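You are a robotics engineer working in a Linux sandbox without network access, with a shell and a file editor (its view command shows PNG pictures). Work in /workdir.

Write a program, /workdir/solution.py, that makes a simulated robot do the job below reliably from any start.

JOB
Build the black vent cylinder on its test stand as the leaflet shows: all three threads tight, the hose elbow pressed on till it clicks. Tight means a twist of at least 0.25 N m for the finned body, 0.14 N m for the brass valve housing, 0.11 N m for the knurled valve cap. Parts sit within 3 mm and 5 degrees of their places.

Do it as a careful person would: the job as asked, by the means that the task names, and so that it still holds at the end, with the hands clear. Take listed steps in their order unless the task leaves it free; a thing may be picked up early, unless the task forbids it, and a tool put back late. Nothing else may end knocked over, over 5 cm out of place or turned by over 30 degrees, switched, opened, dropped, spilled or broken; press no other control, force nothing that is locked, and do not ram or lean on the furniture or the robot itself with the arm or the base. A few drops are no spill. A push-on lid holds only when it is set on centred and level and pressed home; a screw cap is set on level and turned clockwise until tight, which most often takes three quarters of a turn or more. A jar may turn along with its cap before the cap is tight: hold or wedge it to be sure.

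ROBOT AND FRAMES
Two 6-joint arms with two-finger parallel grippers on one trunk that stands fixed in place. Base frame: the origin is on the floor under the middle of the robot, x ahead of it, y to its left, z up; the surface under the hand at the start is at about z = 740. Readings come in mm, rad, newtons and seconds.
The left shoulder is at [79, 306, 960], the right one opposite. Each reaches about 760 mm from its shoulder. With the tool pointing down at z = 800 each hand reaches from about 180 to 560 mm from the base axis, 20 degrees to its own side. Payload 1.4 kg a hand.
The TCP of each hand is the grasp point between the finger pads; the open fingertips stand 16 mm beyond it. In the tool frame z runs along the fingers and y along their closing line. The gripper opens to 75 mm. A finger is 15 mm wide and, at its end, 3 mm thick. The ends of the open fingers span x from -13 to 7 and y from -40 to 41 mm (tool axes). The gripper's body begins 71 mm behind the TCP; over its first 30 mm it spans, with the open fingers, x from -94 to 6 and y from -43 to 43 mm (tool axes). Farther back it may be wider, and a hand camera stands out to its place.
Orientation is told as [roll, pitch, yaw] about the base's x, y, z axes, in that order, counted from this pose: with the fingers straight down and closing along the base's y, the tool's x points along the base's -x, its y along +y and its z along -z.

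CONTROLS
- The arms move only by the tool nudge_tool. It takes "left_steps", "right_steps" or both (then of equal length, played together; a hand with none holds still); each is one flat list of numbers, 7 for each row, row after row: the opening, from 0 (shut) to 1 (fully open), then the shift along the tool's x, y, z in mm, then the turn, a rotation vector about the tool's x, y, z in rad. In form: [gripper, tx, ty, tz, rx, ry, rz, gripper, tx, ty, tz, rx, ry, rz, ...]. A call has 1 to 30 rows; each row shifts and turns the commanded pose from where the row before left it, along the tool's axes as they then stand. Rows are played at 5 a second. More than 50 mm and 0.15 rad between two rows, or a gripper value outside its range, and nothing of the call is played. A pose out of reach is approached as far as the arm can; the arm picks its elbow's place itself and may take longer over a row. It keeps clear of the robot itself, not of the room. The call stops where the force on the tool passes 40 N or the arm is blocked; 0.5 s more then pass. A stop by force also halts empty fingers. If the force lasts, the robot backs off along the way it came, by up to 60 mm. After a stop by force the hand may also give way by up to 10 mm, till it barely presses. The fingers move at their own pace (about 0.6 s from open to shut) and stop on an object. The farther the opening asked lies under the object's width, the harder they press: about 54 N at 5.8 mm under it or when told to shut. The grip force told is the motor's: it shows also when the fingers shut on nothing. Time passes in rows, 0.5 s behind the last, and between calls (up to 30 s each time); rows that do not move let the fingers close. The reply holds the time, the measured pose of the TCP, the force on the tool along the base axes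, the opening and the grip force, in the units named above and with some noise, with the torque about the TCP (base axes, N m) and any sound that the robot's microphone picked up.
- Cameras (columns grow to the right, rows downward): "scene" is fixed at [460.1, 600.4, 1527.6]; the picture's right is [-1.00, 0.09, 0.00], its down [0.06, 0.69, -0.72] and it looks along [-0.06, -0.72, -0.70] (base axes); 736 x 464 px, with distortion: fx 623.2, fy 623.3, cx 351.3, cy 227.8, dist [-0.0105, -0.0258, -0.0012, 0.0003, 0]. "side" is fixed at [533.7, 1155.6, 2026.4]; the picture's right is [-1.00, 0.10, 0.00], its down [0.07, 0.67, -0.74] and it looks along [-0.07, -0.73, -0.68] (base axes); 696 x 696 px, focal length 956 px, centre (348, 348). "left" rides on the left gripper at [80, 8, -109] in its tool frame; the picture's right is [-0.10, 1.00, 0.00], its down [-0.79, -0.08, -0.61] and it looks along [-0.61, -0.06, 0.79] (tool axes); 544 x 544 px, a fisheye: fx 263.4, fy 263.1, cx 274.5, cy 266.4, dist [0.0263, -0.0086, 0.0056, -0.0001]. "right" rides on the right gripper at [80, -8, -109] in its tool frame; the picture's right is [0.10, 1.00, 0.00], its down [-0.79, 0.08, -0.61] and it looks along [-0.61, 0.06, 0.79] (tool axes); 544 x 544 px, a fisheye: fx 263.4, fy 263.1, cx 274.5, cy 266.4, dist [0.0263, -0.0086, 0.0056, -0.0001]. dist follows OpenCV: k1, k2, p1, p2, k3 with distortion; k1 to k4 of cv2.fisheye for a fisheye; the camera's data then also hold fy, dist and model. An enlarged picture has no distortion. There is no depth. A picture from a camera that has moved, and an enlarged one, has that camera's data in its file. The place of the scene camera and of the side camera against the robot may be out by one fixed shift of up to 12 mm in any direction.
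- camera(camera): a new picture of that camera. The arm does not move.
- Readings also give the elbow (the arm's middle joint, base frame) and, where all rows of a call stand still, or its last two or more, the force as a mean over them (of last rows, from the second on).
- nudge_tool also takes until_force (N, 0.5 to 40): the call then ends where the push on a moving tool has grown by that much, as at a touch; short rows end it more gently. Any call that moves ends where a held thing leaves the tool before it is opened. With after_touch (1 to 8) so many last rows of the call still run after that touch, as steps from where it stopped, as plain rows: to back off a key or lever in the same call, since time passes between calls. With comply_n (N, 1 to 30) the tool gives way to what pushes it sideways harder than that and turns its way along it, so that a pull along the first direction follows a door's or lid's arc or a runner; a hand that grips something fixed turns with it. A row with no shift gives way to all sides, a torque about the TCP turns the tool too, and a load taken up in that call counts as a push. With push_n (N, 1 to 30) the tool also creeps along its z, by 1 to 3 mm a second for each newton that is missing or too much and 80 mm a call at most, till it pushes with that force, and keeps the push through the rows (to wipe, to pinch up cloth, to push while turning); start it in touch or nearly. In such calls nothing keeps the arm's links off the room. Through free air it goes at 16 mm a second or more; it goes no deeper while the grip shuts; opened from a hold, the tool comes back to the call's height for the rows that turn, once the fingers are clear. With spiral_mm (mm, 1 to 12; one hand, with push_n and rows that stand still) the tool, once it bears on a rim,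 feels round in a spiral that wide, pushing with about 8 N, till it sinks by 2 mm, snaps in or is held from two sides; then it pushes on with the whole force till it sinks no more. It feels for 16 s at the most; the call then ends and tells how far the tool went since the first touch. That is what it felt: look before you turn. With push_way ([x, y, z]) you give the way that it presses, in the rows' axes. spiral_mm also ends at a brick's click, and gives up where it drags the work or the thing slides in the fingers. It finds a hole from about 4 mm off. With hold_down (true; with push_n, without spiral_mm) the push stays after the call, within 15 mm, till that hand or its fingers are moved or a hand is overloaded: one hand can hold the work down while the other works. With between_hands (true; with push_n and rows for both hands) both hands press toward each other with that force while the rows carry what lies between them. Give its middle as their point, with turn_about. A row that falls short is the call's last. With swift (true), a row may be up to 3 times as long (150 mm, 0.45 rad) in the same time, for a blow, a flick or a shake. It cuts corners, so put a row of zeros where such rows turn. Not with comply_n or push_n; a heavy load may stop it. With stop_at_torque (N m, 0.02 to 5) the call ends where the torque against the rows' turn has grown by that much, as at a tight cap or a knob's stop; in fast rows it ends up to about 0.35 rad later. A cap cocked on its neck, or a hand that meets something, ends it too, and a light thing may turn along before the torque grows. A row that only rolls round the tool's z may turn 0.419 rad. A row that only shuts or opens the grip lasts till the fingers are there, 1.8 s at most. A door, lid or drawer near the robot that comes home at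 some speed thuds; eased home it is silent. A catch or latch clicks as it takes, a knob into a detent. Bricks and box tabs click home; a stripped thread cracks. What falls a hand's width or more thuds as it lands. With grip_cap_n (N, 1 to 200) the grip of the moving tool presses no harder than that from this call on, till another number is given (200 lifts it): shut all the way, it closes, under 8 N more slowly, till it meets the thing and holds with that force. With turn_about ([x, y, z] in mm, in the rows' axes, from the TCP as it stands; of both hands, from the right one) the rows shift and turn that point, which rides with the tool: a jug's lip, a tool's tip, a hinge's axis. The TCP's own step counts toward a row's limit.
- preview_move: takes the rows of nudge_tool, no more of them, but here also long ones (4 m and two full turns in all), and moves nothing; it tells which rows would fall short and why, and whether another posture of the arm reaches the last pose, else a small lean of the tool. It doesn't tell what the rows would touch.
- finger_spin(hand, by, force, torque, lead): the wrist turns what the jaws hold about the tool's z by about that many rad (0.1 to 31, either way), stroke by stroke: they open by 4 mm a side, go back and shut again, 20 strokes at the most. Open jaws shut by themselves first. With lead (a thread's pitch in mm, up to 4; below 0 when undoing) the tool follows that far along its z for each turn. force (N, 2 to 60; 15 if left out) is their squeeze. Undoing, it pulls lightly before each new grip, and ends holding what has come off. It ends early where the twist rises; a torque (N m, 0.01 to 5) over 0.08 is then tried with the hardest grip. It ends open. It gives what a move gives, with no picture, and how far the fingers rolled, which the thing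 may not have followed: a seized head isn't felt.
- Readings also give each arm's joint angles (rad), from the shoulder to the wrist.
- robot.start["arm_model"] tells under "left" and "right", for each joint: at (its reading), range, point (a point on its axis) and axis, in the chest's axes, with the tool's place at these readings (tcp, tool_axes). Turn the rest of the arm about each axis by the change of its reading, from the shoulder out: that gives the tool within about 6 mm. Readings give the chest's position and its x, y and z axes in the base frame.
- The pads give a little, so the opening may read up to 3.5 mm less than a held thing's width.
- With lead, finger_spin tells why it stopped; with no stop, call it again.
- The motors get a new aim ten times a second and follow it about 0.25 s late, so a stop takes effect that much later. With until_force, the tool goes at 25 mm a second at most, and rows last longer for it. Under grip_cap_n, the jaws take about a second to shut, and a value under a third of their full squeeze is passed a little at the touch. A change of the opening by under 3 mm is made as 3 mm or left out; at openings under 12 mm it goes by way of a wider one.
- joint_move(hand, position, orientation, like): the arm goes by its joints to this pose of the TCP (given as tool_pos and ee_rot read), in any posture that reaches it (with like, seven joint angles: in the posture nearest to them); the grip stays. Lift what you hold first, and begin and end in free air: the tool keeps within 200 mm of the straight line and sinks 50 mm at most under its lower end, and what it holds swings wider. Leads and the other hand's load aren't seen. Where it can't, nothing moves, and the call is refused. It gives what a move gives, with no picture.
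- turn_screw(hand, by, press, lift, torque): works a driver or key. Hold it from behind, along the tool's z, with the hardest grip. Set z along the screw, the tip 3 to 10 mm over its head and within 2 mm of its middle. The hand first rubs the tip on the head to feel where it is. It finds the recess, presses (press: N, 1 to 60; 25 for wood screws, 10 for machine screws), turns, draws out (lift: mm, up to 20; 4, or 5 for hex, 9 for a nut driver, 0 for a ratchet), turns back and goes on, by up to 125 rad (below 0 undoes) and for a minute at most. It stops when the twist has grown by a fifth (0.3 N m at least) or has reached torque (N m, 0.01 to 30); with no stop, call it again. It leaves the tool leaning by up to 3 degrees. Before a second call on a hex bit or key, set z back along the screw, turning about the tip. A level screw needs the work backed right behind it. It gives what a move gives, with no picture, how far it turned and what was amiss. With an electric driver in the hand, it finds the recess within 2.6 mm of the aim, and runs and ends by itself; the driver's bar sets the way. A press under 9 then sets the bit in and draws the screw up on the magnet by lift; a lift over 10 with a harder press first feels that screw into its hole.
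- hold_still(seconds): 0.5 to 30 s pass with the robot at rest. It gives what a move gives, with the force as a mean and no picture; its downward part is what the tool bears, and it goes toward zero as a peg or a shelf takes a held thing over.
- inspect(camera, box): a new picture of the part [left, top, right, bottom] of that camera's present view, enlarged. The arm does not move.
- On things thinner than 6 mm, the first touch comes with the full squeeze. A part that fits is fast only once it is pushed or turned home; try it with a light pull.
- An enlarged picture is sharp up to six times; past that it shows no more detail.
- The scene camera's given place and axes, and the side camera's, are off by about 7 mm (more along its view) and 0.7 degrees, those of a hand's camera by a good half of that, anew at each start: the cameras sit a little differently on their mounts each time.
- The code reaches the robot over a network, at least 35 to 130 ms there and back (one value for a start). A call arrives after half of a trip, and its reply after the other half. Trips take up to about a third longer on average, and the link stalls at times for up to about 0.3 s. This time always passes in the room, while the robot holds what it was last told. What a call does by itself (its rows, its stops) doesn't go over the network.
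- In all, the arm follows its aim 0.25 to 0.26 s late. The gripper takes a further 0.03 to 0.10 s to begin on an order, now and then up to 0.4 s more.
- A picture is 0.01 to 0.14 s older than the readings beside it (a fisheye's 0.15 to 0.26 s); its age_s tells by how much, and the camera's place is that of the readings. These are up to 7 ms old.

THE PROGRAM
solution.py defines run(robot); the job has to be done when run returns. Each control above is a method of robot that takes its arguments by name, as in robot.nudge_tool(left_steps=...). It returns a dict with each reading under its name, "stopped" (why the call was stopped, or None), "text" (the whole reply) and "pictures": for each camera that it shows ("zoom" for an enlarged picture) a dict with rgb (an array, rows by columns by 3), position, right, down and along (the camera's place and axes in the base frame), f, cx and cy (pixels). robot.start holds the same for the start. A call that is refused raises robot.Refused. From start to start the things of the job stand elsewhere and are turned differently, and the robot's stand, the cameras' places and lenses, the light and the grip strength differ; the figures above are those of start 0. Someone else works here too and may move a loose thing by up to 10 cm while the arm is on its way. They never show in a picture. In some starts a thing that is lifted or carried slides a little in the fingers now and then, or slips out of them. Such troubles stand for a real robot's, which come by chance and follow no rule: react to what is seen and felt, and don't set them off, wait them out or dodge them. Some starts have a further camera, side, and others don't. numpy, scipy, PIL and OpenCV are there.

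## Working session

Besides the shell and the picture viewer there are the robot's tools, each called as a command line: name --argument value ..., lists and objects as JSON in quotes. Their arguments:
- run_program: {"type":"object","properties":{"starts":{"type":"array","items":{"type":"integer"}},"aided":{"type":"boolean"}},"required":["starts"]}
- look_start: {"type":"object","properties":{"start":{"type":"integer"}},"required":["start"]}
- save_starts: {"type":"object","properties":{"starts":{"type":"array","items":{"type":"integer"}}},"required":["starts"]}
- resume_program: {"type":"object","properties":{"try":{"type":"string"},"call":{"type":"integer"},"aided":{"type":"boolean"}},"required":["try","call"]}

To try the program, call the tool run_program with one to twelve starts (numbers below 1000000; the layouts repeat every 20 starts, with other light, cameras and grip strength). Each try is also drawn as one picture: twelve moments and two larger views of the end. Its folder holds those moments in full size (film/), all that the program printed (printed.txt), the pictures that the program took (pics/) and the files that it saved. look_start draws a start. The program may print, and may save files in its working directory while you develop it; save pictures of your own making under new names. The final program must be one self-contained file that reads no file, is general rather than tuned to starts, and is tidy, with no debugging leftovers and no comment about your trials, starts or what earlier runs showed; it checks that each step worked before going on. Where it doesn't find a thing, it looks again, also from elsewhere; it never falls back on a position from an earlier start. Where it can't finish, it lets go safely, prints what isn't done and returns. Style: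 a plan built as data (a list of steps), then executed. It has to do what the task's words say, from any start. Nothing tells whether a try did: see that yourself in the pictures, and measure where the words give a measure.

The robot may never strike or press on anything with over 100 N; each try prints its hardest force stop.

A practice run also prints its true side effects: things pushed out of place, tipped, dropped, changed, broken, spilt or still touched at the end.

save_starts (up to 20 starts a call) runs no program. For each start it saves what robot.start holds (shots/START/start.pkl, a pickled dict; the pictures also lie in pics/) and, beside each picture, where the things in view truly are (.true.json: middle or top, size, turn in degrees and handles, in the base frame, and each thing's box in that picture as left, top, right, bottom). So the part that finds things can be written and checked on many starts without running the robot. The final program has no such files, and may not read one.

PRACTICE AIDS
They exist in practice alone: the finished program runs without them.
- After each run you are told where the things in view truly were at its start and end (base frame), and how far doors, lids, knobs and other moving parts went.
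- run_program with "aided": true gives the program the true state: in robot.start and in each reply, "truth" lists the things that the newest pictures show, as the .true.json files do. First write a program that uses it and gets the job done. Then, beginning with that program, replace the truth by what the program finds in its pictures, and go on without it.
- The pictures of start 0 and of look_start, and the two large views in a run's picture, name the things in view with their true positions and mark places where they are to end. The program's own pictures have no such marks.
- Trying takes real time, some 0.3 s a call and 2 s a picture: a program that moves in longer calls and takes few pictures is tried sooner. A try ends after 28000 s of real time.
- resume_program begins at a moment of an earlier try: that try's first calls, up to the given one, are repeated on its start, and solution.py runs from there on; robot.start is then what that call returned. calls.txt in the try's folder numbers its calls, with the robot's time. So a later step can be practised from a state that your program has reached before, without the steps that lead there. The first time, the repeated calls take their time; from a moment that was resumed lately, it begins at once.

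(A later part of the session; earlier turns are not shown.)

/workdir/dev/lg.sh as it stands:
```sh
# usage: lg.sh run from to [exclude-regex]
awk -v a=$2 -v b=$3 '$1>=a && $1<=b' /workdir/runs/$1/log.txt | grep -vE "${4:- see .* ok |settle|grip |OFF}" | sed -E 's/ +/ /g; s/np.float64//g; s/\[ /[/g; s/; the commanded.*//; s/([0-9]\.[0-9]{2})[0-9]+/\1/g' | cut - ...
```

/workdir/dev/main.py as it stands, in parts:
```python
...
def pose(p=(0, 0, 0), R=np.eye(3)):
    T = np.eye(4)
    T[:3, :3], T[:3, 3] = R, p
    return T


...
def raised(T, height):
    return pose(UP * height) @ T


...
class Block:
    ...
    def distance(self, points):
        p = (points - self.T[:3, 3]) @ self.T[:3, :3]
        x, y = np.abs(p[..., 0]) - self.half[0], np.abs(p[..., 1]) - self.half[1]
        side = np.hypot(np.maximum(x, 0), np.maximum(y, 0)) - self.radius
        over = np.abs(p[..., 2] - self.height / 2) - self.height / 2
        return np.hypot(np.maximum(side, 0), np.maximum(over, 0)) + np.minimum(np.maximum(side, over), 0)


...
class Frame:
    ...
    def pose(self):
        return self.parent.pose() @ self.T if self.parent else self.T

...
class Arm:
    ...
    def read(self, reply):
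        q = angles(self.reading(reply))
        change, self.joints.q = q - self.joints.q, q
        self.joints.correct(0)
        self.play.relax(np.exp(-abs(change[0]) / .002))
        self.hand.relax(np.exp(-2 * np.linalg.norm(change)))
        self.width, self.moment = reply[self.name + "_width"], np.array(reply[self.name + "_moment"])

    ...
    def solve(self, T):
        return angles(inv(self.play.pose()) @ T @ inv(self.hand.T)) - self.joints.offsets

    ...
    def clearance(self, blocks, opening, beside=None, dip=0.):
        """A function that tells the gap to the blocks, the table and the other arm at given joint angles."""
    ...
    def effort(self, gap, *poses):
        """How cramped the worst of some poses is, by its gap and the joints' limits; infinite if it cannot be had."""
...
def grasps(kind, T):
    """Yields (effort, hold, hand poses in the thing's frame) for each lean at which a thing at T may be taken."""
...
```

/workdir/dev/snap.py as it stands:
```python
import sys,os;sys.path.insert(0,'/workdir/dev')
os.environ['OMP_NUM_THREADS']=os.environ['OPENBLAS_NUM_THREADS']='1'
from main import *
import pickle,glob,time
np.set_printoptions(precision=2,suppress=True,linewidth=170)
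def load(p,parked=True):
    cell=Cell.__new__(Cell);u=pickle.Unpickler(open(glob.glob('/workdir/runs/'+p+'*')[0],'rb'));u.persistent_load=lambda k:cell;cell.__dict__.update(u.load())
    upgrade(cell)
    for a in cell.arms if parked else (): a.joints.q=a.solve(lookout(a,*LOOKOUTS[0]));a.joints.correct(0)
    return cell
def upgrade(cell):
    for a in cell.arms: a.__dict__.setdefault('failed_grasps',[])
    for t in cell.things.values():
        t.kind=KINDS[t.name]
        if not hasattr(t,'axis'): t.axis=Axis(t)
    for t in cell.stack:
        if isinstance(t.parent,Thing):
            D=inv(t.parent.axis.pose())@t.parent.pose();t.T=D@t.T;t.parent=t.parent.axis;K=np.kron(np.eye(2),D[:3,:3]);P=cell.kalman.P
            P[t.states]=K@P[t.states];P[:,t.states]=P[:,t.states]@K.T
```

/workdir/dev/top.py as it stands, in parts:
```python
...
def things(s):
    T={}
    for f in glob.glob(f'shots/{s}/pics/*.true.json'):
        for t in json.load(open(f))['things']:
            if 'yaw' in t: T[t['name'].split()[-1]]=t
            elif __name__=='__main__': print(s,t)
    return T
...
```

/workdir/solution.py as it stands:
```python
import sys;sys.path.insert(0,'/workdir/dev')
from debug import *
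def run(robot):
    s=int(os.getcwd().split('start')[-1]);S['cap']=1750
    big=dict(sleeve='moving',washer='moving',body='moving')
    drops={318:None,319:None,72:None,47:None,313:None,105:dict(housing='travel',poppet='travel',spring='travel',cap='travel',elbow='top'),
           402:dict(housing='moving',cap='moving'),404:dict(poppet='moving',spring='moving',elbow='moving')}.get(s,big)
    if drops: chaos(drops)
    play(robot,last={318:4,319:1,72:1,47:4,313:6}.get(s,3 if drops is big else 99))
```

run_program --starts '[318,319,72,47,105,402,404,401,407,408,410,411]' --aided true

```text
start 318: the program ran to its end; ended at 925 s after 996 calls; force stops 5, the hardest at 40 N; side effects: none; picture: runs/045_start318/film.png
truly, at the start (base frame, mm): vent test stand middle [560.0, 209.0, 770.0], turned -95.0 degrees; vent sleeve middle [389.0, 134.0, 776.0], turned 127.0 degrees; sealing washer middle [540.0, 328.0, 764.0], turned 150.0 degrees; valve poppet middle [463.0, 35.0, 753.0], turned -34.0 degrees; valve spring middle [425.0, -100.0, 751.0], turned -10.0 degrees; finned body middle [331.0, 277.0, 801.0], turned -115.0 degrees; brass valve housing middle [695.0, -38.0, 759.0], turned 30.0 degrees; knurled valve cap middle [485.0, -228.0, 757.0], turned -27.0 degrees; hose elbow middle [646.0, -189.0, 751.0], turned -150.0 degrees; washer rest middle [540.0, 328.0, 753.0], turned -120.0 degrees
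truly, at the end (base frame, mm): vent test stand middle [508.0, 147.0, 770.0], turned -93.0 degrees; vent sleeve middle [508.0, 147.0, 796.0], turned 136.0 degrees; sealing washer middle [508.0, 147.0, 820.0], turned 128.0 degrees; valve poppet middle [463.0, 35.0, 753.0], turned -34.0 degrees; valve spring middle [425.0, -100.0, 751.0], turned -10.0 degrees; finned body middle [508.0, 147.0, 883.0], turned -116.0 degrees; brass valve housing middle [508.0, 147.0, 954.0], turned 116.0 degrees; knurled valve cap middle [485.0, -228.0, 757.0], turned -27.0 degrees; hose elbow middle [646.0, -189.0, 751.0], turned -150.0 degrees; valve parts board middle [545.0, -105.0, 753.0], turned -90.0 degrees; washer rest middle [540.0, 328.0, 753.0], turned -120.0 degrees; vent leaflet middle [844.0, 66.0, 873.0], turned -86.0 degrees
screw in the brass housing: the right arm was stopped: stopped in row 4 (right hand): the force on the tool passed its limit at 40 N (the readings are from after the stop); the commanded pose is now the measured one
screw in the brass housing: the right arm was stopped: stopped in row 1 (right hand): the force on the tool passed its limit at 40 N (the readings are from after the stop); the commanded pose is now the measured one
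screw in the brass housing: the right arm was stopped: stopped in row 2 (right hand): the force on the tool passed its limit at 40 N (the readings are from after the stop); the commanded pose is now the measured one
screw in the brass housing: the right arm was stopped: stopped in row 2 (right hand): the force on the tool passed its limit at 40 N (the readings are from after the stop); the commanded pose is now the measured one
The vent cylinder is built.
cpu 73

start 319: the program ran to its end; ended at 218 s after 293 calls; force stops 0; side effects: none; picture: runs/045_start319/film.png
truly, at the start (base frame, mm): vent test stand middle [508.0, -124.0, 770.0], turned -80.0 degrees; vent sleeve middle [319.0, -347.0, 776.0], turned 100.0 degrees; sealing washer middle [466.0, 42.0, 764.0], turned -158.0 degrees; valve poppet middle [532.0, -518.0, 753.0], turned -5.0 degrees; valve spring middle [452.0, -310.0, 751.0], turned 55.0 degrees; finned body middle [328.0, 124.0, 801.0], turned -142.0 degrees; brass valve housing middle [530.0, -278.0, 759.0], turned 67.0 degrees; knurled valve cap middle [416.0, -231.0, 757.0], turned -168.0 degrees; hose elbow middle [328.0, -532.0, 751.0], turned 92.0 degrees; washer rest middle [466.0, 42.0, 753.0], turned -68.0 degrees; black coax plug middle [419.0, 197.0, 747.0], turned -90.0 degrees; black coax plug middle [419.0, 253.0, 747.0], turned -90.0 degrees; white coax plug middle [419.0, 287.0, 747.0], turned -90.0 degrees; valve parts board middle [445.0, -505.0, 753.0], turned -90.0 degrees; black coax lead middle [535.0, 225.0, 743.0]; white coax plug middle [419.0, 343.0, 747.0], turned -90.0 degrees
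truly, at the end (base frame, mm): vent test stand middle [422.0, -113.0, 770.0], turned -81.0 degrees; vent sleeve middle [422.0, -113.0, 796.0], turned 130.0 degrees; sealing washer middle [466.0, 42.0, 764.0], turned -158.0 degrees; valve poppet middle [532.0, -518.0, 753.0], turned -5.0 degrees; valve spring middle [452.0, -310.0, 751.0], turned 55.0 degrees; finned body middle [328.0, 124.0, 801.0], turned -142.0 degrees; brass valve housing middle [530.0, -278.0, 759.0], turned 67.0 degrees; knurled valve cap middle [416.0, -231.0, 757.0], turned -168.0 degrees; hose elbow middle [328.0, -532.0, 751.0], turned 92.0 degrees; washer rest middle [466.0, 42.0, 753.0], turned -68.0 degrees; black coax plug middle [419.0, 197.0, 747.0], turned -90.0 degrees; black coax plug middle [419.0, 253.0, 747.0], turned -90.0 degrees; vent leaflet middle [712.0, -217.0, 873.0], turned -86.0 degrees; white coax plug middle [419.0, 287.0, 747.0], turned -90.0 degrees; black coax lead middle [535.0, 225.0, 743.0]; white coax plug middle [419.0, 343.0, 747.0], turned -90.0 degrees
The vent cylinder is built.
cpu 34

start 72: the program ran to its end; ended at 290 s after 466 calls; force stops 0; side effects: none; picture: runs/045_start72/film.png
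truly, at the start (base frame, mm): vent test stand middle [557.0, 191.0, 770.0], turned -121.0 degrees; vent sleeve middle [407.0, 338.0, 776.0], turned -32.0 degrees; sealing washer middle [418.0, 463.0, 764.0], turned -166.0 degrees; valve poppet middle [381.0, 127.0, 753.0], turned -100.0 degrees; valve spring middle [413.0, 69.0, 751.0], turned 89.0 degrees; finned body middle [580.0, 436.0, 801.0], turned -49.0 degrees; brass valve housing middle [618.0, 11.0, 759.0], turned -54.0 degrees; knurled valve cap middle [411.0, 218.0, 757.0], turned 88.0 degrees; hose elbow middle [549.0, -176.0, 751.0], turned 15.0 degrees; washer rest middle [418.0, 463.0, 753.0], turned -76.0 degrees; valve parts board middle [495.0, -55.0, 753.0], turned -90.0 degrees
truly, at the end (base frame, mm): vent test stand middle [483.0, 146.0, 770.0], turned -119.0 degrees; vent sleeve middle [482.0, 146.0, 796.0], turned -49.0 degrees; sealing washer middle [418.0, 463.0, 764.0], turned -166.0 degrees; valve poppet middle [381.0, 127.0, 753.0], turned -100.0 degrees; valve spring middle [413.0, 69.0, 751.0], turned 89.0 degrees; finned body middle [580.0, 436.0, 801.0], turned -49.0 degrees; brass valve housing middle [618.0, 11.0, 759.0], turned -54.0 degrees; knurled valve cap middle [411.0, 218.0, 757.0], turned 88.0 degrees; hose elbow middle [549.0, -176.0, 751.0], turned 15.0 degrees; valve parts board middle [495.0, -55.0, 753.0], turned -90.0 degrees; vent leaflet middle [817.0, 97.0, 873.0], turned -81.0 degrees; washer rest middle [418.0, 463.0, 753.0], turned -76.0 degrees
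bring the stand within reach of both hands and slide the sleeve over its pipe: the sleeve is no longer where it was
The vent cylinder is built.
cpu 67

start 47: the program ran to its end; ended at 744 s after 846 calls; force stops 0; side effects: none; picture: runs/045_start47/film.png
truly, at the start (base frame, mm): vent test stand middle [344.0, 128.0, 770.0], turned -169.0 degrees; vent sleeve middle [301.0, 334.0, 776.0], turned -4.0 degrees; sealing washer middle [511.0, 436.0, 764.0], turned 178.0 degrees; valve poppet middle [562.0, 93.0, 753.0], turned 1.0 degrees; valve spring middle [528.0, -76.0, 751.0], turned -49.0 degrees; finned body middle [439.0, 256.0, 801.0], turned -79.0 degrees; brass valve housing middle [454.0, 149.0, 759.0], turned 175.0 degrees; knurled valve cap middle [560.0, -163.0, 757.0], turned -164.0 degrees; hose elbow middle [462.0, -227.0, 751.0], turned 165.0 degrees; valve parts board middle [445.0, -105.0, 753.0], turned -90.0 degrees; washer rest middle [511.0, 436.0, 753.0], turned -92.0 degrees; vent leaflet middle [729.0, 143.0, 873.0], turned -84.0 degrees; black coax plug middle [420.0, 597.0, 747.0], turned -90.0 degrees
truly, at the end (base frame, mm): vent test stand middle [344.0, 128.0, 770.0], turned -169.0 degrees; vent sleeve middle [344.0, 129.0, 796.0], turned -52.0 degrees; sealing washer middle [344.0, 128.0, 820.0], turned 129.0 degrees; valve poppet middle [562.0, 93.0, 753.0], turned 1.0 degrees; valve spring middle [528.0, -76.0, 751.0], turned -49.0 degrees; finned body middle [344.0, 129.0, 883.0], turned -84.0 degrees; brass valve housing middle [344.0, 129.0, 954.0], turned 151.0 degrees; knurled valve cap middle [560.0, -163.0, 757.0], turned -164.0 degrees; hose elbow middle [462.0, -227.0, 751.0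], turned 165.0 degrees; valve parts board middle [445.0, -105.0, 753.0], turned -90.0 degrees; vent leaflet middle [729.0, 143.0, 873.0], turned -84.0 degrees; washer rest middle [510.0, 436.0, 753.0], turned -92.0 degrees
screw in the brass housing: the housing is no longer where it was
The vent cylinder is built.
cpu 61

start 105: the program crashed; ended at 1408 s after 1750 calls; force stops 0; side effects: vent valve cap is still touched; picture: runs/045_start105/film.png
truly, at the start (base frame, mm): vent test stand middle [367.0, 144.0, 770.0], turned 85.0 degrees; vent sleeve middle [531.0, 97.0, 776.0], turned 13.0 degrees; sealing washer middle [362.0, 294.0, 764.0], turned -146.0 degrees; valve poppet middle [458.0, 63.0, 753.0], turned -139.0 degrees; valve spring middle [554.0, -171.0, 751.0], turned 112.0 degrees; finned body middle [223.0, 202.0, 801.0], turned -37.0 degrees; brass valve housing middle [504.0, 223.0, 759.0], turned 146.0 degrees; knurled valve cap middle [557.0, -48.0, 757.0], turned 160.0 degrees; hose elbow middle [554.0, -218.0, 751.0], turned 84.0 degrees; washer rest middle [362.0, 294.0, 753.0], turned -56.0 degrees; valve parts board middle [445.0, -155.0, 753.0], turned -90.0 degrees; black coax plug middle [419.0, 547.0, 747.0], turned -90.0 degrees
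truly, at the end (base frame, mm): vent test stand middle [367.0, 144.0, 770.0], turned 85.0 degrees; vent sleeve middle [367.0, 145.0, 796.0], turned 9.0 degrees; sealing washer middle [367.0, 145.0, 820.0], turned -180.0 degrees; valve poppet middle [367.0, 145.0, 972.0], turned 77.0 degrees; valve spring middle [367.0, 145.0, 976.0], turned 17.0 degrees; finned body middle [367.0, 145.0, 883.0], turned -48.0 degrees; brass valve housing middle [367.0, 145.0, 954.0], turned 58.0 degrees; knurled valve cap middle [367.0, 144.0, 1031.0], turned 24.0 degrees; hose elbow middle [554.0, -218.0, 751.0], turned 84.0 degrees; washer rest middle [361.0, 293.0, 753.0], turned -56.0 degrees; valve parts board middle [445.0, -155.0, 753.0], turned -90.0 degrees; vent leaflet middle [722.0, 48.0, 873.0], turned -94.0 degrees
 ~~~^^^^^^^^^^^^^^^^^^^^^^^^^^^^^^^^^^^^^^^^^^^^^^^^^^^^^^^^^^^^^^^^^^^^^^^^^^^^
  File "/workdir/dev/main.py", line 1998, in <genexpr>
    if not any(attempt(cell, title, lead + moves) for lead in [[], *RETRIES * [recovery]]):
               ~~~~~~~^^^^^^^^^^^^^^^^^^^^^^^^^^^
  File "/workdir/dev/main.py", line 1987, in attempt
    skill(cell, **arguments)
    ~~~~~^^^^^^^^^^^^^^^^^^^
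  File "/workdir/dev/debug.py", line 105, in g
    return f(cell,**k)
  File "/workdir/dev/debug.py", line 57, in f
    try: r=old(*a,**k)
           ~~~^^^^^^^^
  File "/workdir/dev/main.py", line 1745, in mount
    mating.watch()
    ~~~~~~~~~~~~^^
  File "/workdir/dev/debug.py", line 57, in f
    try: r=old(*a,**k)
           ~~~^^^^^^^^
  File "/workdir/dev/main.py", line 1651, in watch
    check_stack(self.arm.cell, self.guide)
    ~~~~~~~~~~~^^^^^^^^^^^^^^^^^^^^^^^^^^^
  File "/workdir/dev/main.py", line 1634, in check_stack
    if not cell.look(part) and not any(cell.look(thing) for thing in cell.stack[::-1]):
           ~~~~~~~~~^^^^^^
  File "/workdir/dev/main.py", line 1122, in look
    results = [self.sight(thing, camera) for camera in cameras or self.cameras]
               ~~~~~~~~~~^^^^^^^^^^^^^^^
  File "/workdir/dev/debug.py", line 12, in <lambda>
    old=getattr(cls,name);setattr(cls,name,lambda *a,**k:f(old,*a,**k))
                                                         ~^^^^^^^^^^^^
  File "/workdir/dev/debug.py", line 169, in _
    r=old(self,thing,camera)
  File "/workdir/dev/debug.py", line 12, in <lambda>
    old=getattr(cls,name);setattr(cls,name,lambda *a,**k:f(old,*a,**k))
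                                                         ~^^^^^^^^^^^^
  File "/workdir/dev/debug.py", line 29, in _
    S['last']=None;M0c=camera.T;self.rest();M0,H=self.bearing_on(thing,camera);C=H@self.kalman.P@H.T;ok=old(self,thing,camera)
                                ~~~~~~~~~^^
  File "/workdir/dev/main.py", line 1051, in rest
    self.call("hold_still", seconds=.5)
    ~~~~~~~~~^^^^^^^^^^^^^^^^^^^^^^^^^^
  File "/workdir/dev/debug.py", line 12, in <lambda>
    old=getattr(cls,name);setattr(cls,name,lambda *a,**k:f(old,*a,**k))
                                                         ~^^^^^^^^^^^^
  File "/workdir/dev/debug.py", line 138, in _
    if S['own']>S.get('cap',2400) or os.path.exists('/workdir/tmp/STOP'): raise RuntimeError('dev cap')
                                                                          ^^^^^^^^^^^^^^^^^^^^^^^^^^^^^
RuntimeError: dev cap

start 402: the program ran to its end; ended at 1533 s after 1612 calls; force stops 0; side effects: none; picture: runs/045_start402/film.png
truly, at the start (base frame, mm): vent test stand middle [472.0, -117.0, 770.0], turned 89.0 degrees; vent sleeve middle [467.0, 103.0, 776.0], turned -104.0 degrees; sealing washer middle [568.0, 77.0, 764.0], turned 180.0 degrees; valve poppet middle [465.0, -36.0, 753.0], turned -163.0 degrees; valve spring middle [613.0, -320.0, 751.0], turned 174.0 degrees; finned body middle [588.0, -74.0, 801.0], turned -151.0 degrees; brass valve housing middle [491.0, 37.0, 759.0], turned 173.0 degrees; knurled valve cap middle [610.0, -281.0, 757.0], turned 124.0 degrees; hose elbow middle [376.0, -292.0, 751.0], turned -154.0 degrees; valve parts board middle [495.0, -305.0, 753.0], turned -90.0 degrees; black coax plug middle [469.0, 397.0, 747.0], turned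 -90.0 degrees; black coax plug middle [469.0, 453.0, 747.0], turned -90.0 degrees; white coax plug middle [469.0, 487.0, 747.0], turned -90.0 degrees; white coax plug middle [469.0, 543.0, 747.0], turned -90.0 degrees; black coax lead middle [585.0, 424.0, 743.0]; white coax lead middle [585.0, 514.0, 743.0]
truly, at the end (base frame, mm): vent test stand middle [472.0, -118.0, 770.0], turned 89.0 degrees; vent sleeve middle [472.0, -118.0, 796.0], turned -123.0 degrees; sealing washer middle [473.0, -118.0, 820.0], turned 146.0 degrees; valve poppet middle [472.0, -118.0, 972.0], turned -118.0 degrees; valve spring middle [472.0, -118.0, 976.0], turned 147.0 degrees; finned body middle [472.0, -118.0, 883.0], turned -127.0 degrees; brass valve housing middle [472.0, -118.0, 954.0], turned 77.0 degrees; knurled valve cap middle [472.0, -118.0, 984.0], turned -74.0 degrees; hose elbow middle [473.0, -110.0, 1003.0], turned 89.0 degrees; black coax plug middle [469.0, 397.0, 747.0], turned -90.0 degrees; valve parts board middle [495.0, -305.0, 753.0], turned -90.0 degrees; black coax plug middle [469.0, 453.0, 747.0], turned -90.0 degrees; white coax plug middle [469.0, 487.0, 747.0], turned -90.0 degrees; black coax lead middle [585.0, 424.0, 743.0]; white coax lead middle [585.0, 514.0, 743.0]
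screw in the brass housing: dev drop
screw on the knurled cap: dev drop
The vent cylinder is built.
cpu 119

start 404: the program crashed; ended at 1677 s after 1750 calls; force stops 0; side effects: none; picture: runs/045_start404/film.png
truly, at the start (base frame, mm): vent test stand middle [679.0, -103.0, 770.0], turned -120.0 degrees; vent sleeve middle [534.0, -57.0, 776.0], turned 58.0 degrees; sealing washer middle [734.0, 190.0, 764.0], turned 151.0 degrees; valve poppet middle [361.0, -97.0, 753.0], turned -158.0 degrees; valve spring middle [436.0, -64.0, 751.0], turned 2.0 degrees; finned body middle [477.0, 36.0, 801.0], turned -39.0 degrees; brass valve housing middle [339.0, -153.0, 759.0], turned 116.0 degrees; knurled valve cap middle [489.0, -305.0, 757.0], turned 155.0 degrees; hose elbow middle [421.0, -328.0, 751.0], turned -142.0 degrees; valve parts board middle [382.0, -247.0, 753.0], turned -135.0 degrees
truly, at the end (base frame, mm): vent test stand middle [512.0, -124.0, 770.0], turned -123.0 degrees; vent sleeve middle [512.0, -124.0, 796.0], turned 40.0 degrees; sealing washer middle [512.0, -124.0, 820.0], turned 117.0 degrees; valve poppet middle [512.0, -125.0, 972.0], turned -168.0 degrees; valve spring middle [513.0, -125.0, 976.0], turned 12.0 degrees; finned body middle [512.0, -124.0, 883.0], turned -29.0 degrees; brass valve housing middle [512.0, -124.0, 954.0], turned 166.0 degrees; knurled valve cap middle [512.0, -124.0, 984.0], turned -160.0 degrees; hose elbow middle [465.0, -302.0, 751.0], turned -138.0 degrees; valve parts board middle [382.0, -247.0, 753.0], turned -135.0 degrees; vent leaflet middle [749.0, -341.0, 873.0], turned -139.0 degrees
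ll(cell, **arguments)
    ~~~~~^^^^^^^^^^^^^^^^^^^
  File "/workdir/dev/debug.py", line 105, in g
    return f(cell,**k)
  File "/workdir/dev/debug.py", line 57, in f
    try: r=old(*a,**k)
           ~~~^^^^^^^^
  File "/workdir/dev/main.py", line 1737, in mount
    arm = fetch(cell, part, places, spins)
  File "/workdir/dev/main.py", line 1531, in fetch
    pick(thing, grasp)
    ~~~~^^^^^^^^^^^^^^
  File "/workdir/dev/debug.py", line 57, in f
    try: r=old(*a,**k)
           ~~~^^^^^^^^
  File "/workdir/dev/main.py", line 1428, in pick
    close_on(thing, grasp)
    ~~~~~~~~^^^^^^^^^^^^^^
  File "/workdir/dev/debug.py", line 57, in f
    try: r=old(*a,**k)
           ~~~^^^^^^^^
  File "/workdir/dev/main.py", line 1398, in close_on
    results.append(cell.sight(thing, arm.camera) or cell.look(thing))
                   ~~~~~~~~~~^^^^^^^^^^^^^^^^^^^
  File "/workdir/dev/debug.py", line 12, in <lambda>
    old=getattr(cls,name);setattr(cls,name,lambda *a,**k:f(old,*a,**k))
                                                         ~^^^^^^^^^^^^
  File "/workdir/dev/debug.py", line 169, in _
    r=old(self,thing,camera)
  File "/workdir/dev/debug.py", line 12, in <lambda>
    old=getattr(cls,name);setattr(cls,name,lambda *a,**k:f(old,*a,**k))
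                                                         ~^^^^^^^^^^^^
  File "/workdir/dev/debug.py", line 29, in _
    S['last']=None;M0c=camera.T;self.rest();M0,H=self.bearing_on(thing,camera);C=H@self.kalman.P@H.T;ok=old(self,thing,camera)
                                                                                                        ~~~^^^^^^^^^^^^^^^^^^^
  File "/workdir/dev/main.py", line 1104, in sight
    view = self.zoom(camera, pixels, 3 * np.sqrt(np.diag(shift @ spread[:3, :3] @ shift.T)) + 12)
  File "/workdir/dev/main.py", line 1083, in zoom
    return View(self.call("inspect", camera=camera.name, box=box.ravel().tolist())["pictures"]["zoom"], camera)
                ~~~~~~~~~^^^^^^^^^^^^^^^^^^^^^^^^^^^^^^^^^^^^^^^^^^^^^^^^^^^^^^^^^
  File "/workdir/dev/debug.py", line 12, in <lambda>
    old=getattr(cls,name);setattr(cls,name,lambda *a,**k:f(old,*a,**k))
                                                         ~^^^^^^^^^^^^
  File "/workdir/dev/debug.py", line 138, in _
    if S['own']>S.get('cap',2400) or os.path.exists('/workdir/tmp/STOP'): raise RuntimeError('dev cap')
                                                                          ^^^^^^^^^^^^^^^^^^^^^^^^^^^^^
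RuntimeError: dev cap

start 401: the program ran to its end; ended at 447 s after 745 calls; force stops 0; side effects: none; picture: runs/045_start401/film.png
truly, at the start (base frame, mm): vent test stand middle [503.0, -128.0, 770.0], turned -144.0 degrees; vent sleeve middle [526.0, 24.0, 776.0], turned -47.0 degrees; sealing washer middle [647.0, 86.0, 764.0], turned 119.0 degrees; valve poppet middle [439.0, -325.0, 753.0], turned 8.0 degrees; valve spring middle [466.0, -46.0, 751.0], turned 107.0 degrees; finned body middle [643.0, -156.0, 801.0], turned -165.0 degrees; brass valve housing middle [435.0, 10.0, 759.0], turned 135.0 degrees; knurled valve cap middle [336.0, -131.0, 757.0], turned -111.0 degrees; hose elbow middle [426.0, -377.0, 751.0], turned 1.0 degrees; valve parts board middle [382.0, -247.0, 753.0], turned -135.0 degrees
truly, at the end (base frame, mm): vent test stand middle [503.0, -128.0, 770.0], turned -144.0 degrees; vent sleeve middle [503.0, -128.0, 796.0], turned 115.0 degrees; sealing washer middle [503.0, -128.0, 820.0], turned 114.0 degrees; valve poppet middle [439.0, -325.0, 753.0], turned 8.0 degrees; valve spring middle [360.0, -121.0, 745.0], turned 134.0 degrees; finned body middle [558.0, -226.0, 769.0], turned 123.0 degrees; brass valve housing middle [435.0, 67.0, 752.0], turned -120.0 degrees; knurled valve cap middle [336.0, -131.0, 757.0], turned -111.0 degrees; hose elbow middle [426.0, -377.0, 751.0], turned 1.0 degrees; valve parts board middle [382.0, -247.0, 753.0], turned -135.0 degrees
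bring the stand within reach of both hands and slide the sleeve over its pipe: dev drop
lay the washer over the stud: dev drop
screw on the finned body: dev drop
screw on the finned body: no hand can move the body
screw on the finned body: no hand can move the body
screw on the finned body: no hand can move the body
screw on the finned body: no hand can move the body
screw on the finned body: no hand can move the body
screw on the finned body: no hand can move the body
Not done: screw on the finned body
cpu 115

start 407: the program ran to its end; ended at 1171 s after 1246 calls; force stops 0; side effects: none; picture: runs/045_start407/film.png
truly, at the start (base frame, mm): vent test stand middle [344.0, 128.0, 770.0], turned -169.0 degrees; vent sleeve middle [301.0, 334.0, 776.0], turned -4.0 degrees; sealing washer middle [511.0, 436.0, 764.0], turned 178.0 degrees; valve poppet middle [562.0, 93.0, 753.0], turned 1.0 degrees; valve spring middle [528.0, -76.0, 751.0], turned -49.0 degrees; finned body middle [439.0, 256.0, 801.0], turned -79.0 degrees; brass valve housing middle [454.0, 149.0, 759.0], turned 175.0 degrees; knurled valve cap middle [560.0, -163.0, 757.0], turned -164.0 degrees; hose elbow middle [462.0, -227.0, 751.0], turned 165.0 degrees; washer rest middle [511.0, 436.0, 753.0], turned -92.0 degrees; valve parts board middle [445.0, -105.0, 753.0], turned -90.0 degrees
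truly, at the end (base frame, mm): vent test stand middle [344.0, 128.0, 770.0], turned -169.0 degrees; vent sleeve middle [344.0, 129.0, 796.0], turned 133.0 degrees; sealing washer middle [344.0, 129.0, 820.0], turned -163.0 degrees; valve poppet middle [562.0, 93.0, 753.0], turned 1.0 degrees; valve spring middle [528.0, -76.0, 751.0], turned -49.0 degrees; finned body middle [344.0, 129.0, 883.0], turned 58.0 degrees; brass valve housing middle [454.0, 149.0, 759.0], turned 175.0 degrees; knurled valve cap middle [560.0, -163.0, 757.0], turned -164.0 degrees; hose elbow middle [462.0, -227.0, 751.0], turned 165.0 degrees; valve parts board middle [445.0, -105.0, 753.0], turned -90.0 degrees; vent leaflet middle [729.0, 143.0, 873.0], turned -84.0 degrees; washer rest middle [510.0, 436.0, 753.0], turned -92.0 degrees
bring the stand within reach of both hands and slide the sleeve over its pipe: dev drop
bring the stand within reach of both hands and slide the sleeve over its pipe: the sleeve does not go onto the stand
bring the stand within reach of both hands and slide the sleeve over its pipe: the sleeve is no longer where it was
lay the washer over the stud: dev drop
screw on the finned body: dev drop
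screw on the finned body: the body does not go onto the sleeve
The vent cylinder is built.
cpu 120

start 408: the program ran to its end; ended at 686 s after 818 calls; force stops 0; side effects: none; picture: runs/045_start408/film.png
truly, at the start (base frame, mm): vent test stand middle [479.0, 200.0, 770.0], turned -68.0 degrees; vent sleeve middle [236.0, 128.0, 776.0], turned 76.0 degrees; sealing washer middle [428.0, 409.0, 764.0], turned 172.0 degrees; valve poppet middle [345.0, 125.0, 753.0], turned 107.0 degrees; valve spring middle [543.0, -168.0, 751.0], turned 155.0 degrees; finned body middle [430.0, 510.0, 801.0], turned -128.0 degrees; brass valve housing middle [546.0, 4.0, 759.0], turned 115.0 degrees; knurled valve cap middle [449.0, 63.0, 757.0], turned -31.0 degrees; hose elbow middle [312.0, 37.0, 751.0], turned -158.0 degrees; valve parts board middle [445.0, -105.0, 753.0], turned -90.0 degrees; washer rest middle [428.0, 409.0, 753.0], turned -98.0 degrees; vent leaflet middle [708.0, 112.0, 873.0], turned -83.0 degrees; black coax plug middle [420.0, 597.0, 747.0], turned -90.0 degrees
truly, at the end (base frame, mm): vent test stand middle [423.0, 161.0, 770.0], turned -68.0 degrees; vent sleeve middle [423.0, 162.0, 796.0], turned 47.0 degrees; sealing washer middle [423.0, 161.0, 820.0], turned 65.0 degrees; valve poppet middle [345.0, 125.0, 753.0], turned 107.0 degrees; valve spring middle [543.0, -168.0, 751.0], turned 155.0 degrees; finned body middle [423.0, 162.0, 883.0], turned 64.0 degrees; brass valve housing middle [546.0, 4.0, 759.0], turned 115.0 degrees; knurled valve cap middle [449.0, 63.0, 757.0], turned -31.0 degrees; hose elbow middle [364.0, -92.0, 747.0], turned 8.0 degrees; valve parts board middle [445.0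, -105.0, 753.0], turned -90.0 degrees; washer rest middle [428.0, 409.0, 753.0], turned -98.0 degrees; vent leaflet middle [708.0, 112.0, 873.0], turned -83.0 degrees
bring the stand within reach of both hands and slide the sleeve over its pipe: dev drop
lay the washer over the stud: dev drop
screw on the finned body: dev drop
The vent cylinder is built.
cpu 84

start 410: the program ran to its end; ended at 634 s after 709 calls; force stops 0; side effects: none; picture: runs/045_start410/film.png
truly, at the start (base frame, mm): vent test stand middle [337.0, 134.0, 770.0], turned -152.0 degrees; vent sleeve middle [300.0, 319.0, 776.0], turned -111.0 degrees; sealing washer middle [390.0, 316.0, 764.0], turned 169.0 degrees; valve poppet middle [565.0, -88.0, 753.0], turned -79.0 degrees; valve spring middle [507.0, -237.0, 751.0], turned 124.0 degrees; finned body middle [533.0, 413.0, 801.0], turned 92.0 degrees; brass valve housing middle [454.0, 108.0, 759.0], turned 96.0 degrees; knurled valve cap middle [525.0, 145.0, 757.0], turned 16.0 degrees; hose elbow middle [523.0, -187.0, 751.0], turned -128.0 degrees; washer rest middle [390.0, 316.0, 753.0], turned -101.0 degrees; valve parts board middle [445.0, -105.0, 753.0], turned -90.0 degrees
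truly, at the end (base frame, mm): vent test stand middle [296.0, 87.0, 770.0], turned -151.0 degrees; vent sleeve middle [296.0, 87.0, 796.0], turned -166.0 degrees; sealing washer middle [296.0, 86.0, 820.0], turned -174.0 degrees; valve poppet middle [565.0, -88.0, 753.0], turned -79.0 degrees; valve spring middle [507.0, -237.0, 751.0], turned 124.0 degrees; finned body middle [296.0, 87.0, 883.0], turned 67.0 degrees; brass valve housing middle [454.0, 108.0, 759.0], turned 96.0 degrees; knurled valve cap middle [525.0, 145.0, 757.0], turned 16.0 degrees; hose elbow middle [523.0, -187.0, 751.0], turned -128.0 degrees; valve parts board middle [445.0, -105.0, 753.0], turned -90.0 degrees; washer rest middle [390.0, 316.0, 753.0], turned -101.0 degrees; vent leaflet middle [741.0, 28.0, 873.0], turned -73.0 degrees
bring the stand within reach of both hands and slide the sleeve over its pipe: dev drop
lay the washer over the stud: dev drop
screw on the finned body: dev drop
The vent cylinder is built.
cpu 68

start 411: the program ran to its end; ended at 1057 s after 1248 calls; force stops 0; side effects: none; picture: runs/045_start411/film.png
truly, at the start (base frame, mm): vent test stand middle [484.0, 294.0, 770.0], turned -103.0 degrees; vent sleeve middle [417.0, 512.0, 776.0], turned 56.0 degrees; sealing washer middle [302.0, 598.0, 764.0], turned -167.0 degrees; valve poppet middle [492.0, 393.0, 753.0], turned 28.0 degrees; valve spring middle [559.0, 142.0, 751.0], turned -151.0 degrees; finned body middle [288.0, 411.0, 801.0], turned 70.0 degrees; brass valve housing middle [546.0, 480.0, 759.0], turned -163.0 degrees; knurled valve cap middle [323.0, 161.0, 757.0], turned -137.0 degrees; hose elbow middle [554.0, 79.0, 751.0], turned 117.0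 degrees; washer rest middle [302.0, 598.0, 753.0], turned -77.0 degrees; valve parts board middle [445.0, 95.0, 753.0], turned -90.0 degrees; black coax plug middle [420.0, 797.0, 747.0], turned -90.0 degrees
truly, at the end (base frame, mm): vent test stand middle [371.0, 274.0, 770.0], turned -106.0 degrees; vent sleeve middle [371.0, 275.0, 796.0], turned -128.0 degrees; sealing washer middle [371.0, 275.0, 820.0], turned -164.0 degrees; valve poppet middle [424.0, 518.0, 753.0], turned 28.0 degrees; valve spring middle [559.0, 142.0, 751.0], turned -151.0 degrees; finned body middle [371.0, 275.0, 883.0], turned 50.0 degrees; brass valve housing middle [444.0, 438.0, 759.0], turned -132.0 degrees; knurled valve cap middle [323.0, 161.0, 757.0], turned -137.0 degrees; hose elbow middle [554.0, 79.0, 751.0], turned 117.0 degrees; valve parts board middle [445.0, 95.0, 753.0], turned -90.0 degrees; washer rest middle [301.0, 598.0, 753.0], turned -77.0 degrees
bring the stand within reach of both hands and slide the sleeve over its pipe: dev drop
bring the stand within reach of both hands and slide the sleeve over its pipe: the left arm was stopped: stopped in row 9 (left hand): the held thing left the tool; the commanded pose is now the measured one
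bring the stand within reach of both hands and slide the sleeve over its pipe: the fingers missed the sleeve
bring the stand within reach of both hands and slide the sleeve over its pipe: the fingers missed the sleeve
bring the stand within reach of both hands and slide the sleeve over its pipe: the sleeve is no longer where it was
lay the washer over the stud: dev drop
screw on the finned body: dev drop
The vent cylinder is built.
cpu 173
```

```bash
cd /workdir; cp tmp/solution_044.py solution.py; sh dev/lg.sh 045_start318 0 9999 'see .* (ok|NO)' | awk '/>> mount housing/{f=1} f' | head -75 | cut -c1-165
```

```text
 650 526 >> mount housing cpu 53
 659 537 >> set_aside housing
 659 537 >> close_on ('right', 'housing', 'lean 0.80 r 675 w 26')
 668 548 OFF right [-2.2 -5.7 -9.9 -0.4 0.9 -0.6] q [0.4 1.3 0.6 0.4 -0.1 -0.1] sag [0 0 0 0 0 0] F [-11.5 -4.8 -0.7]
 670 550 settle right 3 [1.4 0.8 1. 0.2 -0.4 0.1]
 674 554 settle right 2 [-1.1 -0.4 0.8 -0. 0.2 0.2]
 683 563 settle right 7 [3.2 1.1 6.8 0.4 -0.7 0. ]
 684 564 ! stopped in row 1 (right hand): the force on the tool passed its limit at 40 N (the readings are from after the stop)
 684 564 TEXT stopped in row 1 (right hand): the force on the tool passed its limit at 40 N (the readings are from after the stop)
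 684 564 grip right 23.0
 685 565 ! stopped in row 4 (right hand): the force on the tool passed its limit at 40 N (the readings are from after the stop)
 685 565 TROUBLE in pick the right arm was stopped: stopped in row 4 (right hand): the force on the tool passed its limit at 40 N (the readings are from after the st
 685 565 TROUBLE in set_aside the right arm was stopped: stopped in row 4 (right hand): the force on the tool passed its limit at 40 N (the readings are from after t
 685 565 TROUBLE in mount the right arm was stopped: stopped in row 4 (right hand): the force on the tool passed its limit at 40 N (the readings are from after the s
 685 565 >> recover 
 687 568 OFF right [5.4 0.4 11.7 0.8 -2. -0.1] q [0.4 1.4 0.4 0.4 -0.1 -0.1] sag [6 55 -100 50 1 2] F [-28.4 -11.8 3.4]
 688 569 ! stopped in row 1 (right hand): the force on the tool passed its limit at 40 N (the readings are from after the stop)
 688 569 TROUBLE in recover the right arm was stopped: stopped in row 1 (right hand): the force on the tool passed its limit at 40 N (the readings are from after the
 688 569 >> recover 
 690 572 OFF right [9.1 3.3 22.8 1.1 -3.1 -0.1] q [0.4 1.4 0.4 0.4 -0.1 -0.1] sag [6 55 -100 50 1 2] F [-13.9 -6.9 3.2]
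 691 573 ! stopped in row 2 (right hand): the force on the tool passed its limit at 40 N (the readings are from after the stop)
 691 573 TROUBLE in recover the right arm was stopped: stopped in row 2 (right hand): the force on the tool passed its limit at 40 N (the readings are from after the
 691 573 >> recover 
 693 576 ! stopped in row 2 (right hand): the force on the tool passed its limit at 40 N (the readings are from after the stop)
 693 576 TROUBLE in recover the right arm was stopped: stopped in row 2 (right hand): the force on the tool passed its limit at 40 N (the readings are from after the
 693 576 >> recover 
 697 587 >> put_back 
 697 587 >> set_down 
 705 596 settle right 3 [-0.1 0.3 0.8 -0.1 -0. 0.1]
 712 601 settle right 3 [-0.8 -0.3 0.3 -0.1 -0. -0.2]
 720 608 >> mount housing cpu 58
 728 614 >> close_on ('left', 'housing', 'lean 0.40 r 409 w 26')
 733 625 settle left 1 [-1.1 0.2 -2.6 -0.1 0.4 -0.4]
 737 628 settle left 2 [-0.2 0.4 -0.3 -0.1 0.1 -0.1]
 741 632 settle left 2 [-0. 0.6 -0.2 0. -0.1 0. ]
 742 633 grip left 23.1
 746 635 < pick [8.1 0. 27.6] lean 23.1 roll -0.0 w 23.1 meant [7.2 0. 27.4]
 756 648 < watch [4.7 -1. 153.8] tilt [-0.8 -0.2] guide [-0.1 0.1] in hand [8.1 0. 27.6] lean 23.3 roll -0.1 w 23.1
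 758 652 settle left 2 [0.3 0.1 -0.9 0. 0.1 0. ]
 765 653 < watch [0.3 -0.5 133.7] tilt [-0. 0.1] guide [-0.1 0. ] in hand [8.1 0. 27.8] lean 23.4 roll -0.1 w 23.1
 766 655 settle left 1 [0.1 0.4 -0.9 0.1 -0.1 0.1]
 773 656 < watch [0.4 -0.3 126.9] tilt [-0.1 0.1] guide [-0.1 0. ] in hand [8.1 0. 27.7] lean 23.3 roll -0.1 w 23.1
 774 659 < press ((2.5), 0.0) [-0.5 -0.3 126.4] tilt [-0.1 0.1] F [2.8 -0.9 0.5]
 775 660 < press ((2.5), 1.0) [-0.8 -1.7 123.2] tilt [0.1 0.4] F [1.9 -0.8 1.4]
 776 662 < press ((2.5), 0.0) [-0.1 0.1 122.1] tilt [-0.2 -0.2] F [3.2 -0.9 0.7]
 777 663 < press ((2.5), 0) [0.2 0.5 122.2] tilt [-0.3 -0.3] F [2. -1.5 0.6]
 778 664 < press ((2.5), 1.0) [-0.5 -0.6 121.2] tilt [0. -0.1] F [4. -1.5 2.9]
 779 665 < press ((2.5), 0.0) [0.1 0.3 121.8] tilt [-0.1 -0.3] F [-3.1 1.5 -2.4]
 780 666 < press ((2.5), 1.0) [-1.5 0.2 120.9] tilt [-0. 0.1] F [-10. 3.8 -5.1]
 781 667 < press ((2.5), 0.0) [0.4 0.4 121.8] tilt [0.1 -0.1] F [-2.8 1. -3.4]
 782 668 < press ((2.5), 1.0) [0.4 -0.1 121.5] tilt [0.1 -0. ] F [-0.1 0.1 -0.7]
 783 669 < press ((2.5), 2.0) [-0.3 -0.4 116.8] tilt [0.2 0.3] F [-6.2 2.4 -4.5]
 790 670 < watch [-0.1 -0.1 117.2] tilt [0.1 0.1] guide [-0.1 -0. ] in hand [8.1 0. 27.6] lean 23.3 roll -0.1 w 23.1
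 791 674 OFF left [5.5 -2.3 12.4 -1.4 -2.5 0.5] q [-0.3 0.6 1.1 1.1 0.2 0.6] sag [-3 5 -5 3 -9 -2] F [-1.9 0.4 0.9]
 791 674 < turn (1.0,) [-0.2 -0.1 116.3] tilt [0.1 0. ] F [-1.9 0.4 0.9]
 801 679 < seated housing [0.1 -0. 117.2] [-0.1 0.1]
 801 679 >> screw housing cpu 67
 809 690 < plan_strokes left [0.5 -1.5 0.3 0.8]
 818 701 settle right 3 [-0.8 0.9 -0.4 0. 0. 0.2]
 819 703 settle right 1 [0.7 0.8 -0.9 -0.3 0.3 0.1]
 820 704 settle right 1 [-0.7 -0. -1.4 -0.5 0.6 0. ]
 821 706 grip right 56.7
 827 712 settle left 1 [0.4 -1.9 1.1 -0.3 -0.2 -0.5]
 833 718 settle left 2 [0.3 -0.9 0.2 -0.1 0.1 -0.1]
 834 720 grip left 23.0
 834 720 < regrip [-0.3 0. ] [('ho', 63.0, 939.0), ('bo', -113.0, 822.0)]
 835 721 OFF left [5.9 -0.5 11.1 -0.8 -2.4 1. ] q [-0.4 0.5 1.3 0.9 -0.1 -0.2] sag [-2 3 4 -1 0 -1] F [4.1 -2. 4.9]
 835 721 < turn 0.20 z 117.11 tw 0.03 Mz 0.11 0.00 w 23.0 [-0.4 0.2 -0.9 0. -0.1 0.9]
 836 724 OFF left [4.3 0.2 8.9 -1. -2. 1.2] q [-0.3 0.7 0.9 1.4 0.4 1.2] sag [-2 3 4 -1 0 -1] F [-12.1 2.6 0.2]
 836 724 < turn 1.39 z 116.84 tw 0.02 Mz 0.12 0.03 w 23.0 [0.8 1. -1.5 -0.1 -0.3 1.2]
 843 732 settle left 3 [-0.8 0.1 -0.5 -0. 0.3 -0.2]
 844 733 grip left 23.1
 844 733 < regrip [-0.2 0. ] [('ho', -27.0, 938.0), ('bo', -113.0, 822.0)]
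 845 734 OFF left [4.8 -0.7 7.5 -0.7 -2. 1.1] q [-0.3 0.5 1.3 0.9 0.1 0.3] sag [-2 -5 6 -8 -1 -1] F [-1.9 0.2 -0.7]
 845 734 < turn 0.20 z 116.80 tw -0.01 Mz 0.08 -0.02 w 23.1 [0.1 0.1 -0.5 -0.1 -0.5 1.1]
```

```bash
cd /workdir; python - <<'EOF'
import re,glob,numpy as np
np.set_printoptions(precision=2,suppress=True,linewidth=170)
A=[]
for f in glob.glob('runs/04[135]*/log.txt'):
    B=[list(map(int,m[1].split())) for m in re.finditer(r'sag \[([^\]]*)\]',open(f).read())]
    B=np.unique(np.array(B),axis=0);A+=list(B)
    if np.abs(B).max()>40: print(f,np.abs(B).max(0),(np.abs(B).max(1)>40).sum())
print(np.percentile(np.abs(A),[50,90,99,99.8],axis=0))
EOF
cd dev; python - <<'EOF'
from snap import *
c=load('045_start318/step04');t=c.things['housing'];T=t.pose();print(T[:3,3])
blocks=[b for b in c.blocks(t) if b.distance(T[:3,3])>2]
for arm in c.arms:
  for toll,hold,ch in grasps(t.kind,T):
    gap=arm.clearance(blocks,hold.opening,dip=15)
    for G in T@ch:
        e=arm.effort(gap,G,raised(G,52))
        q=arm.solve(G)
        if np.isfinite(e) or (gap(q)>-20): print(arm.name,'lean %.2f'%np.arccos(-G[2,2]),'e %.2f gap %.0f'%(e+toll,gap(q)),q)
EOF
```

```text
runs/043_start62/log.txt [ 6 31 41 51 10  8] 1
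runs/045_start407/log.txt [ 17  47  29 100 100  22] 39
runs/045_start318/log.txt [  6  55 100  50   9   5] 1
runs/041_start57/log.txt [ 34 100 100 100  12  30] 2
runs/041_start63/log.txt [ 19  88 100 100  89 100] 6
runs/043_start72/log.txt [ 9 18 47 37  8  7] 1
runs/043_start61/log.txt [  7  44  81  93  46 100] 11
[[  2.     7.     6.     6.     3.     3.  ]
 [  7.    17.    20.    23.    12.     9.  ]
 [ 12.    43.    61.32  83.56 100.    65.04]
 [ 16.9   86.42 100.   100.   100.   100.  ]]
[690.15 -36.8  740.  ]
right lean 0.80 e 2.37 gap 14 [ 0.38  1.38  0.59  0.32 -0.11 -0.09]
right lean 0.85 e 2.69 gap 6 [ 0.38  1.31  0.77  0.16 -0.11 -0.09]
right lean 0.90 e inf gap -2 [ 0.37  1.27  0.89  0.03 -0.12 -0.08]
right lean 0.95 e inf gap -10 [ 0.37  1.24  0.99 -0.09 -0.13 -0.08]
right lean 1.00 e inf gap -18 [ 0.37  1.22  1.08 -0.2  -0.13 -0.07]
```

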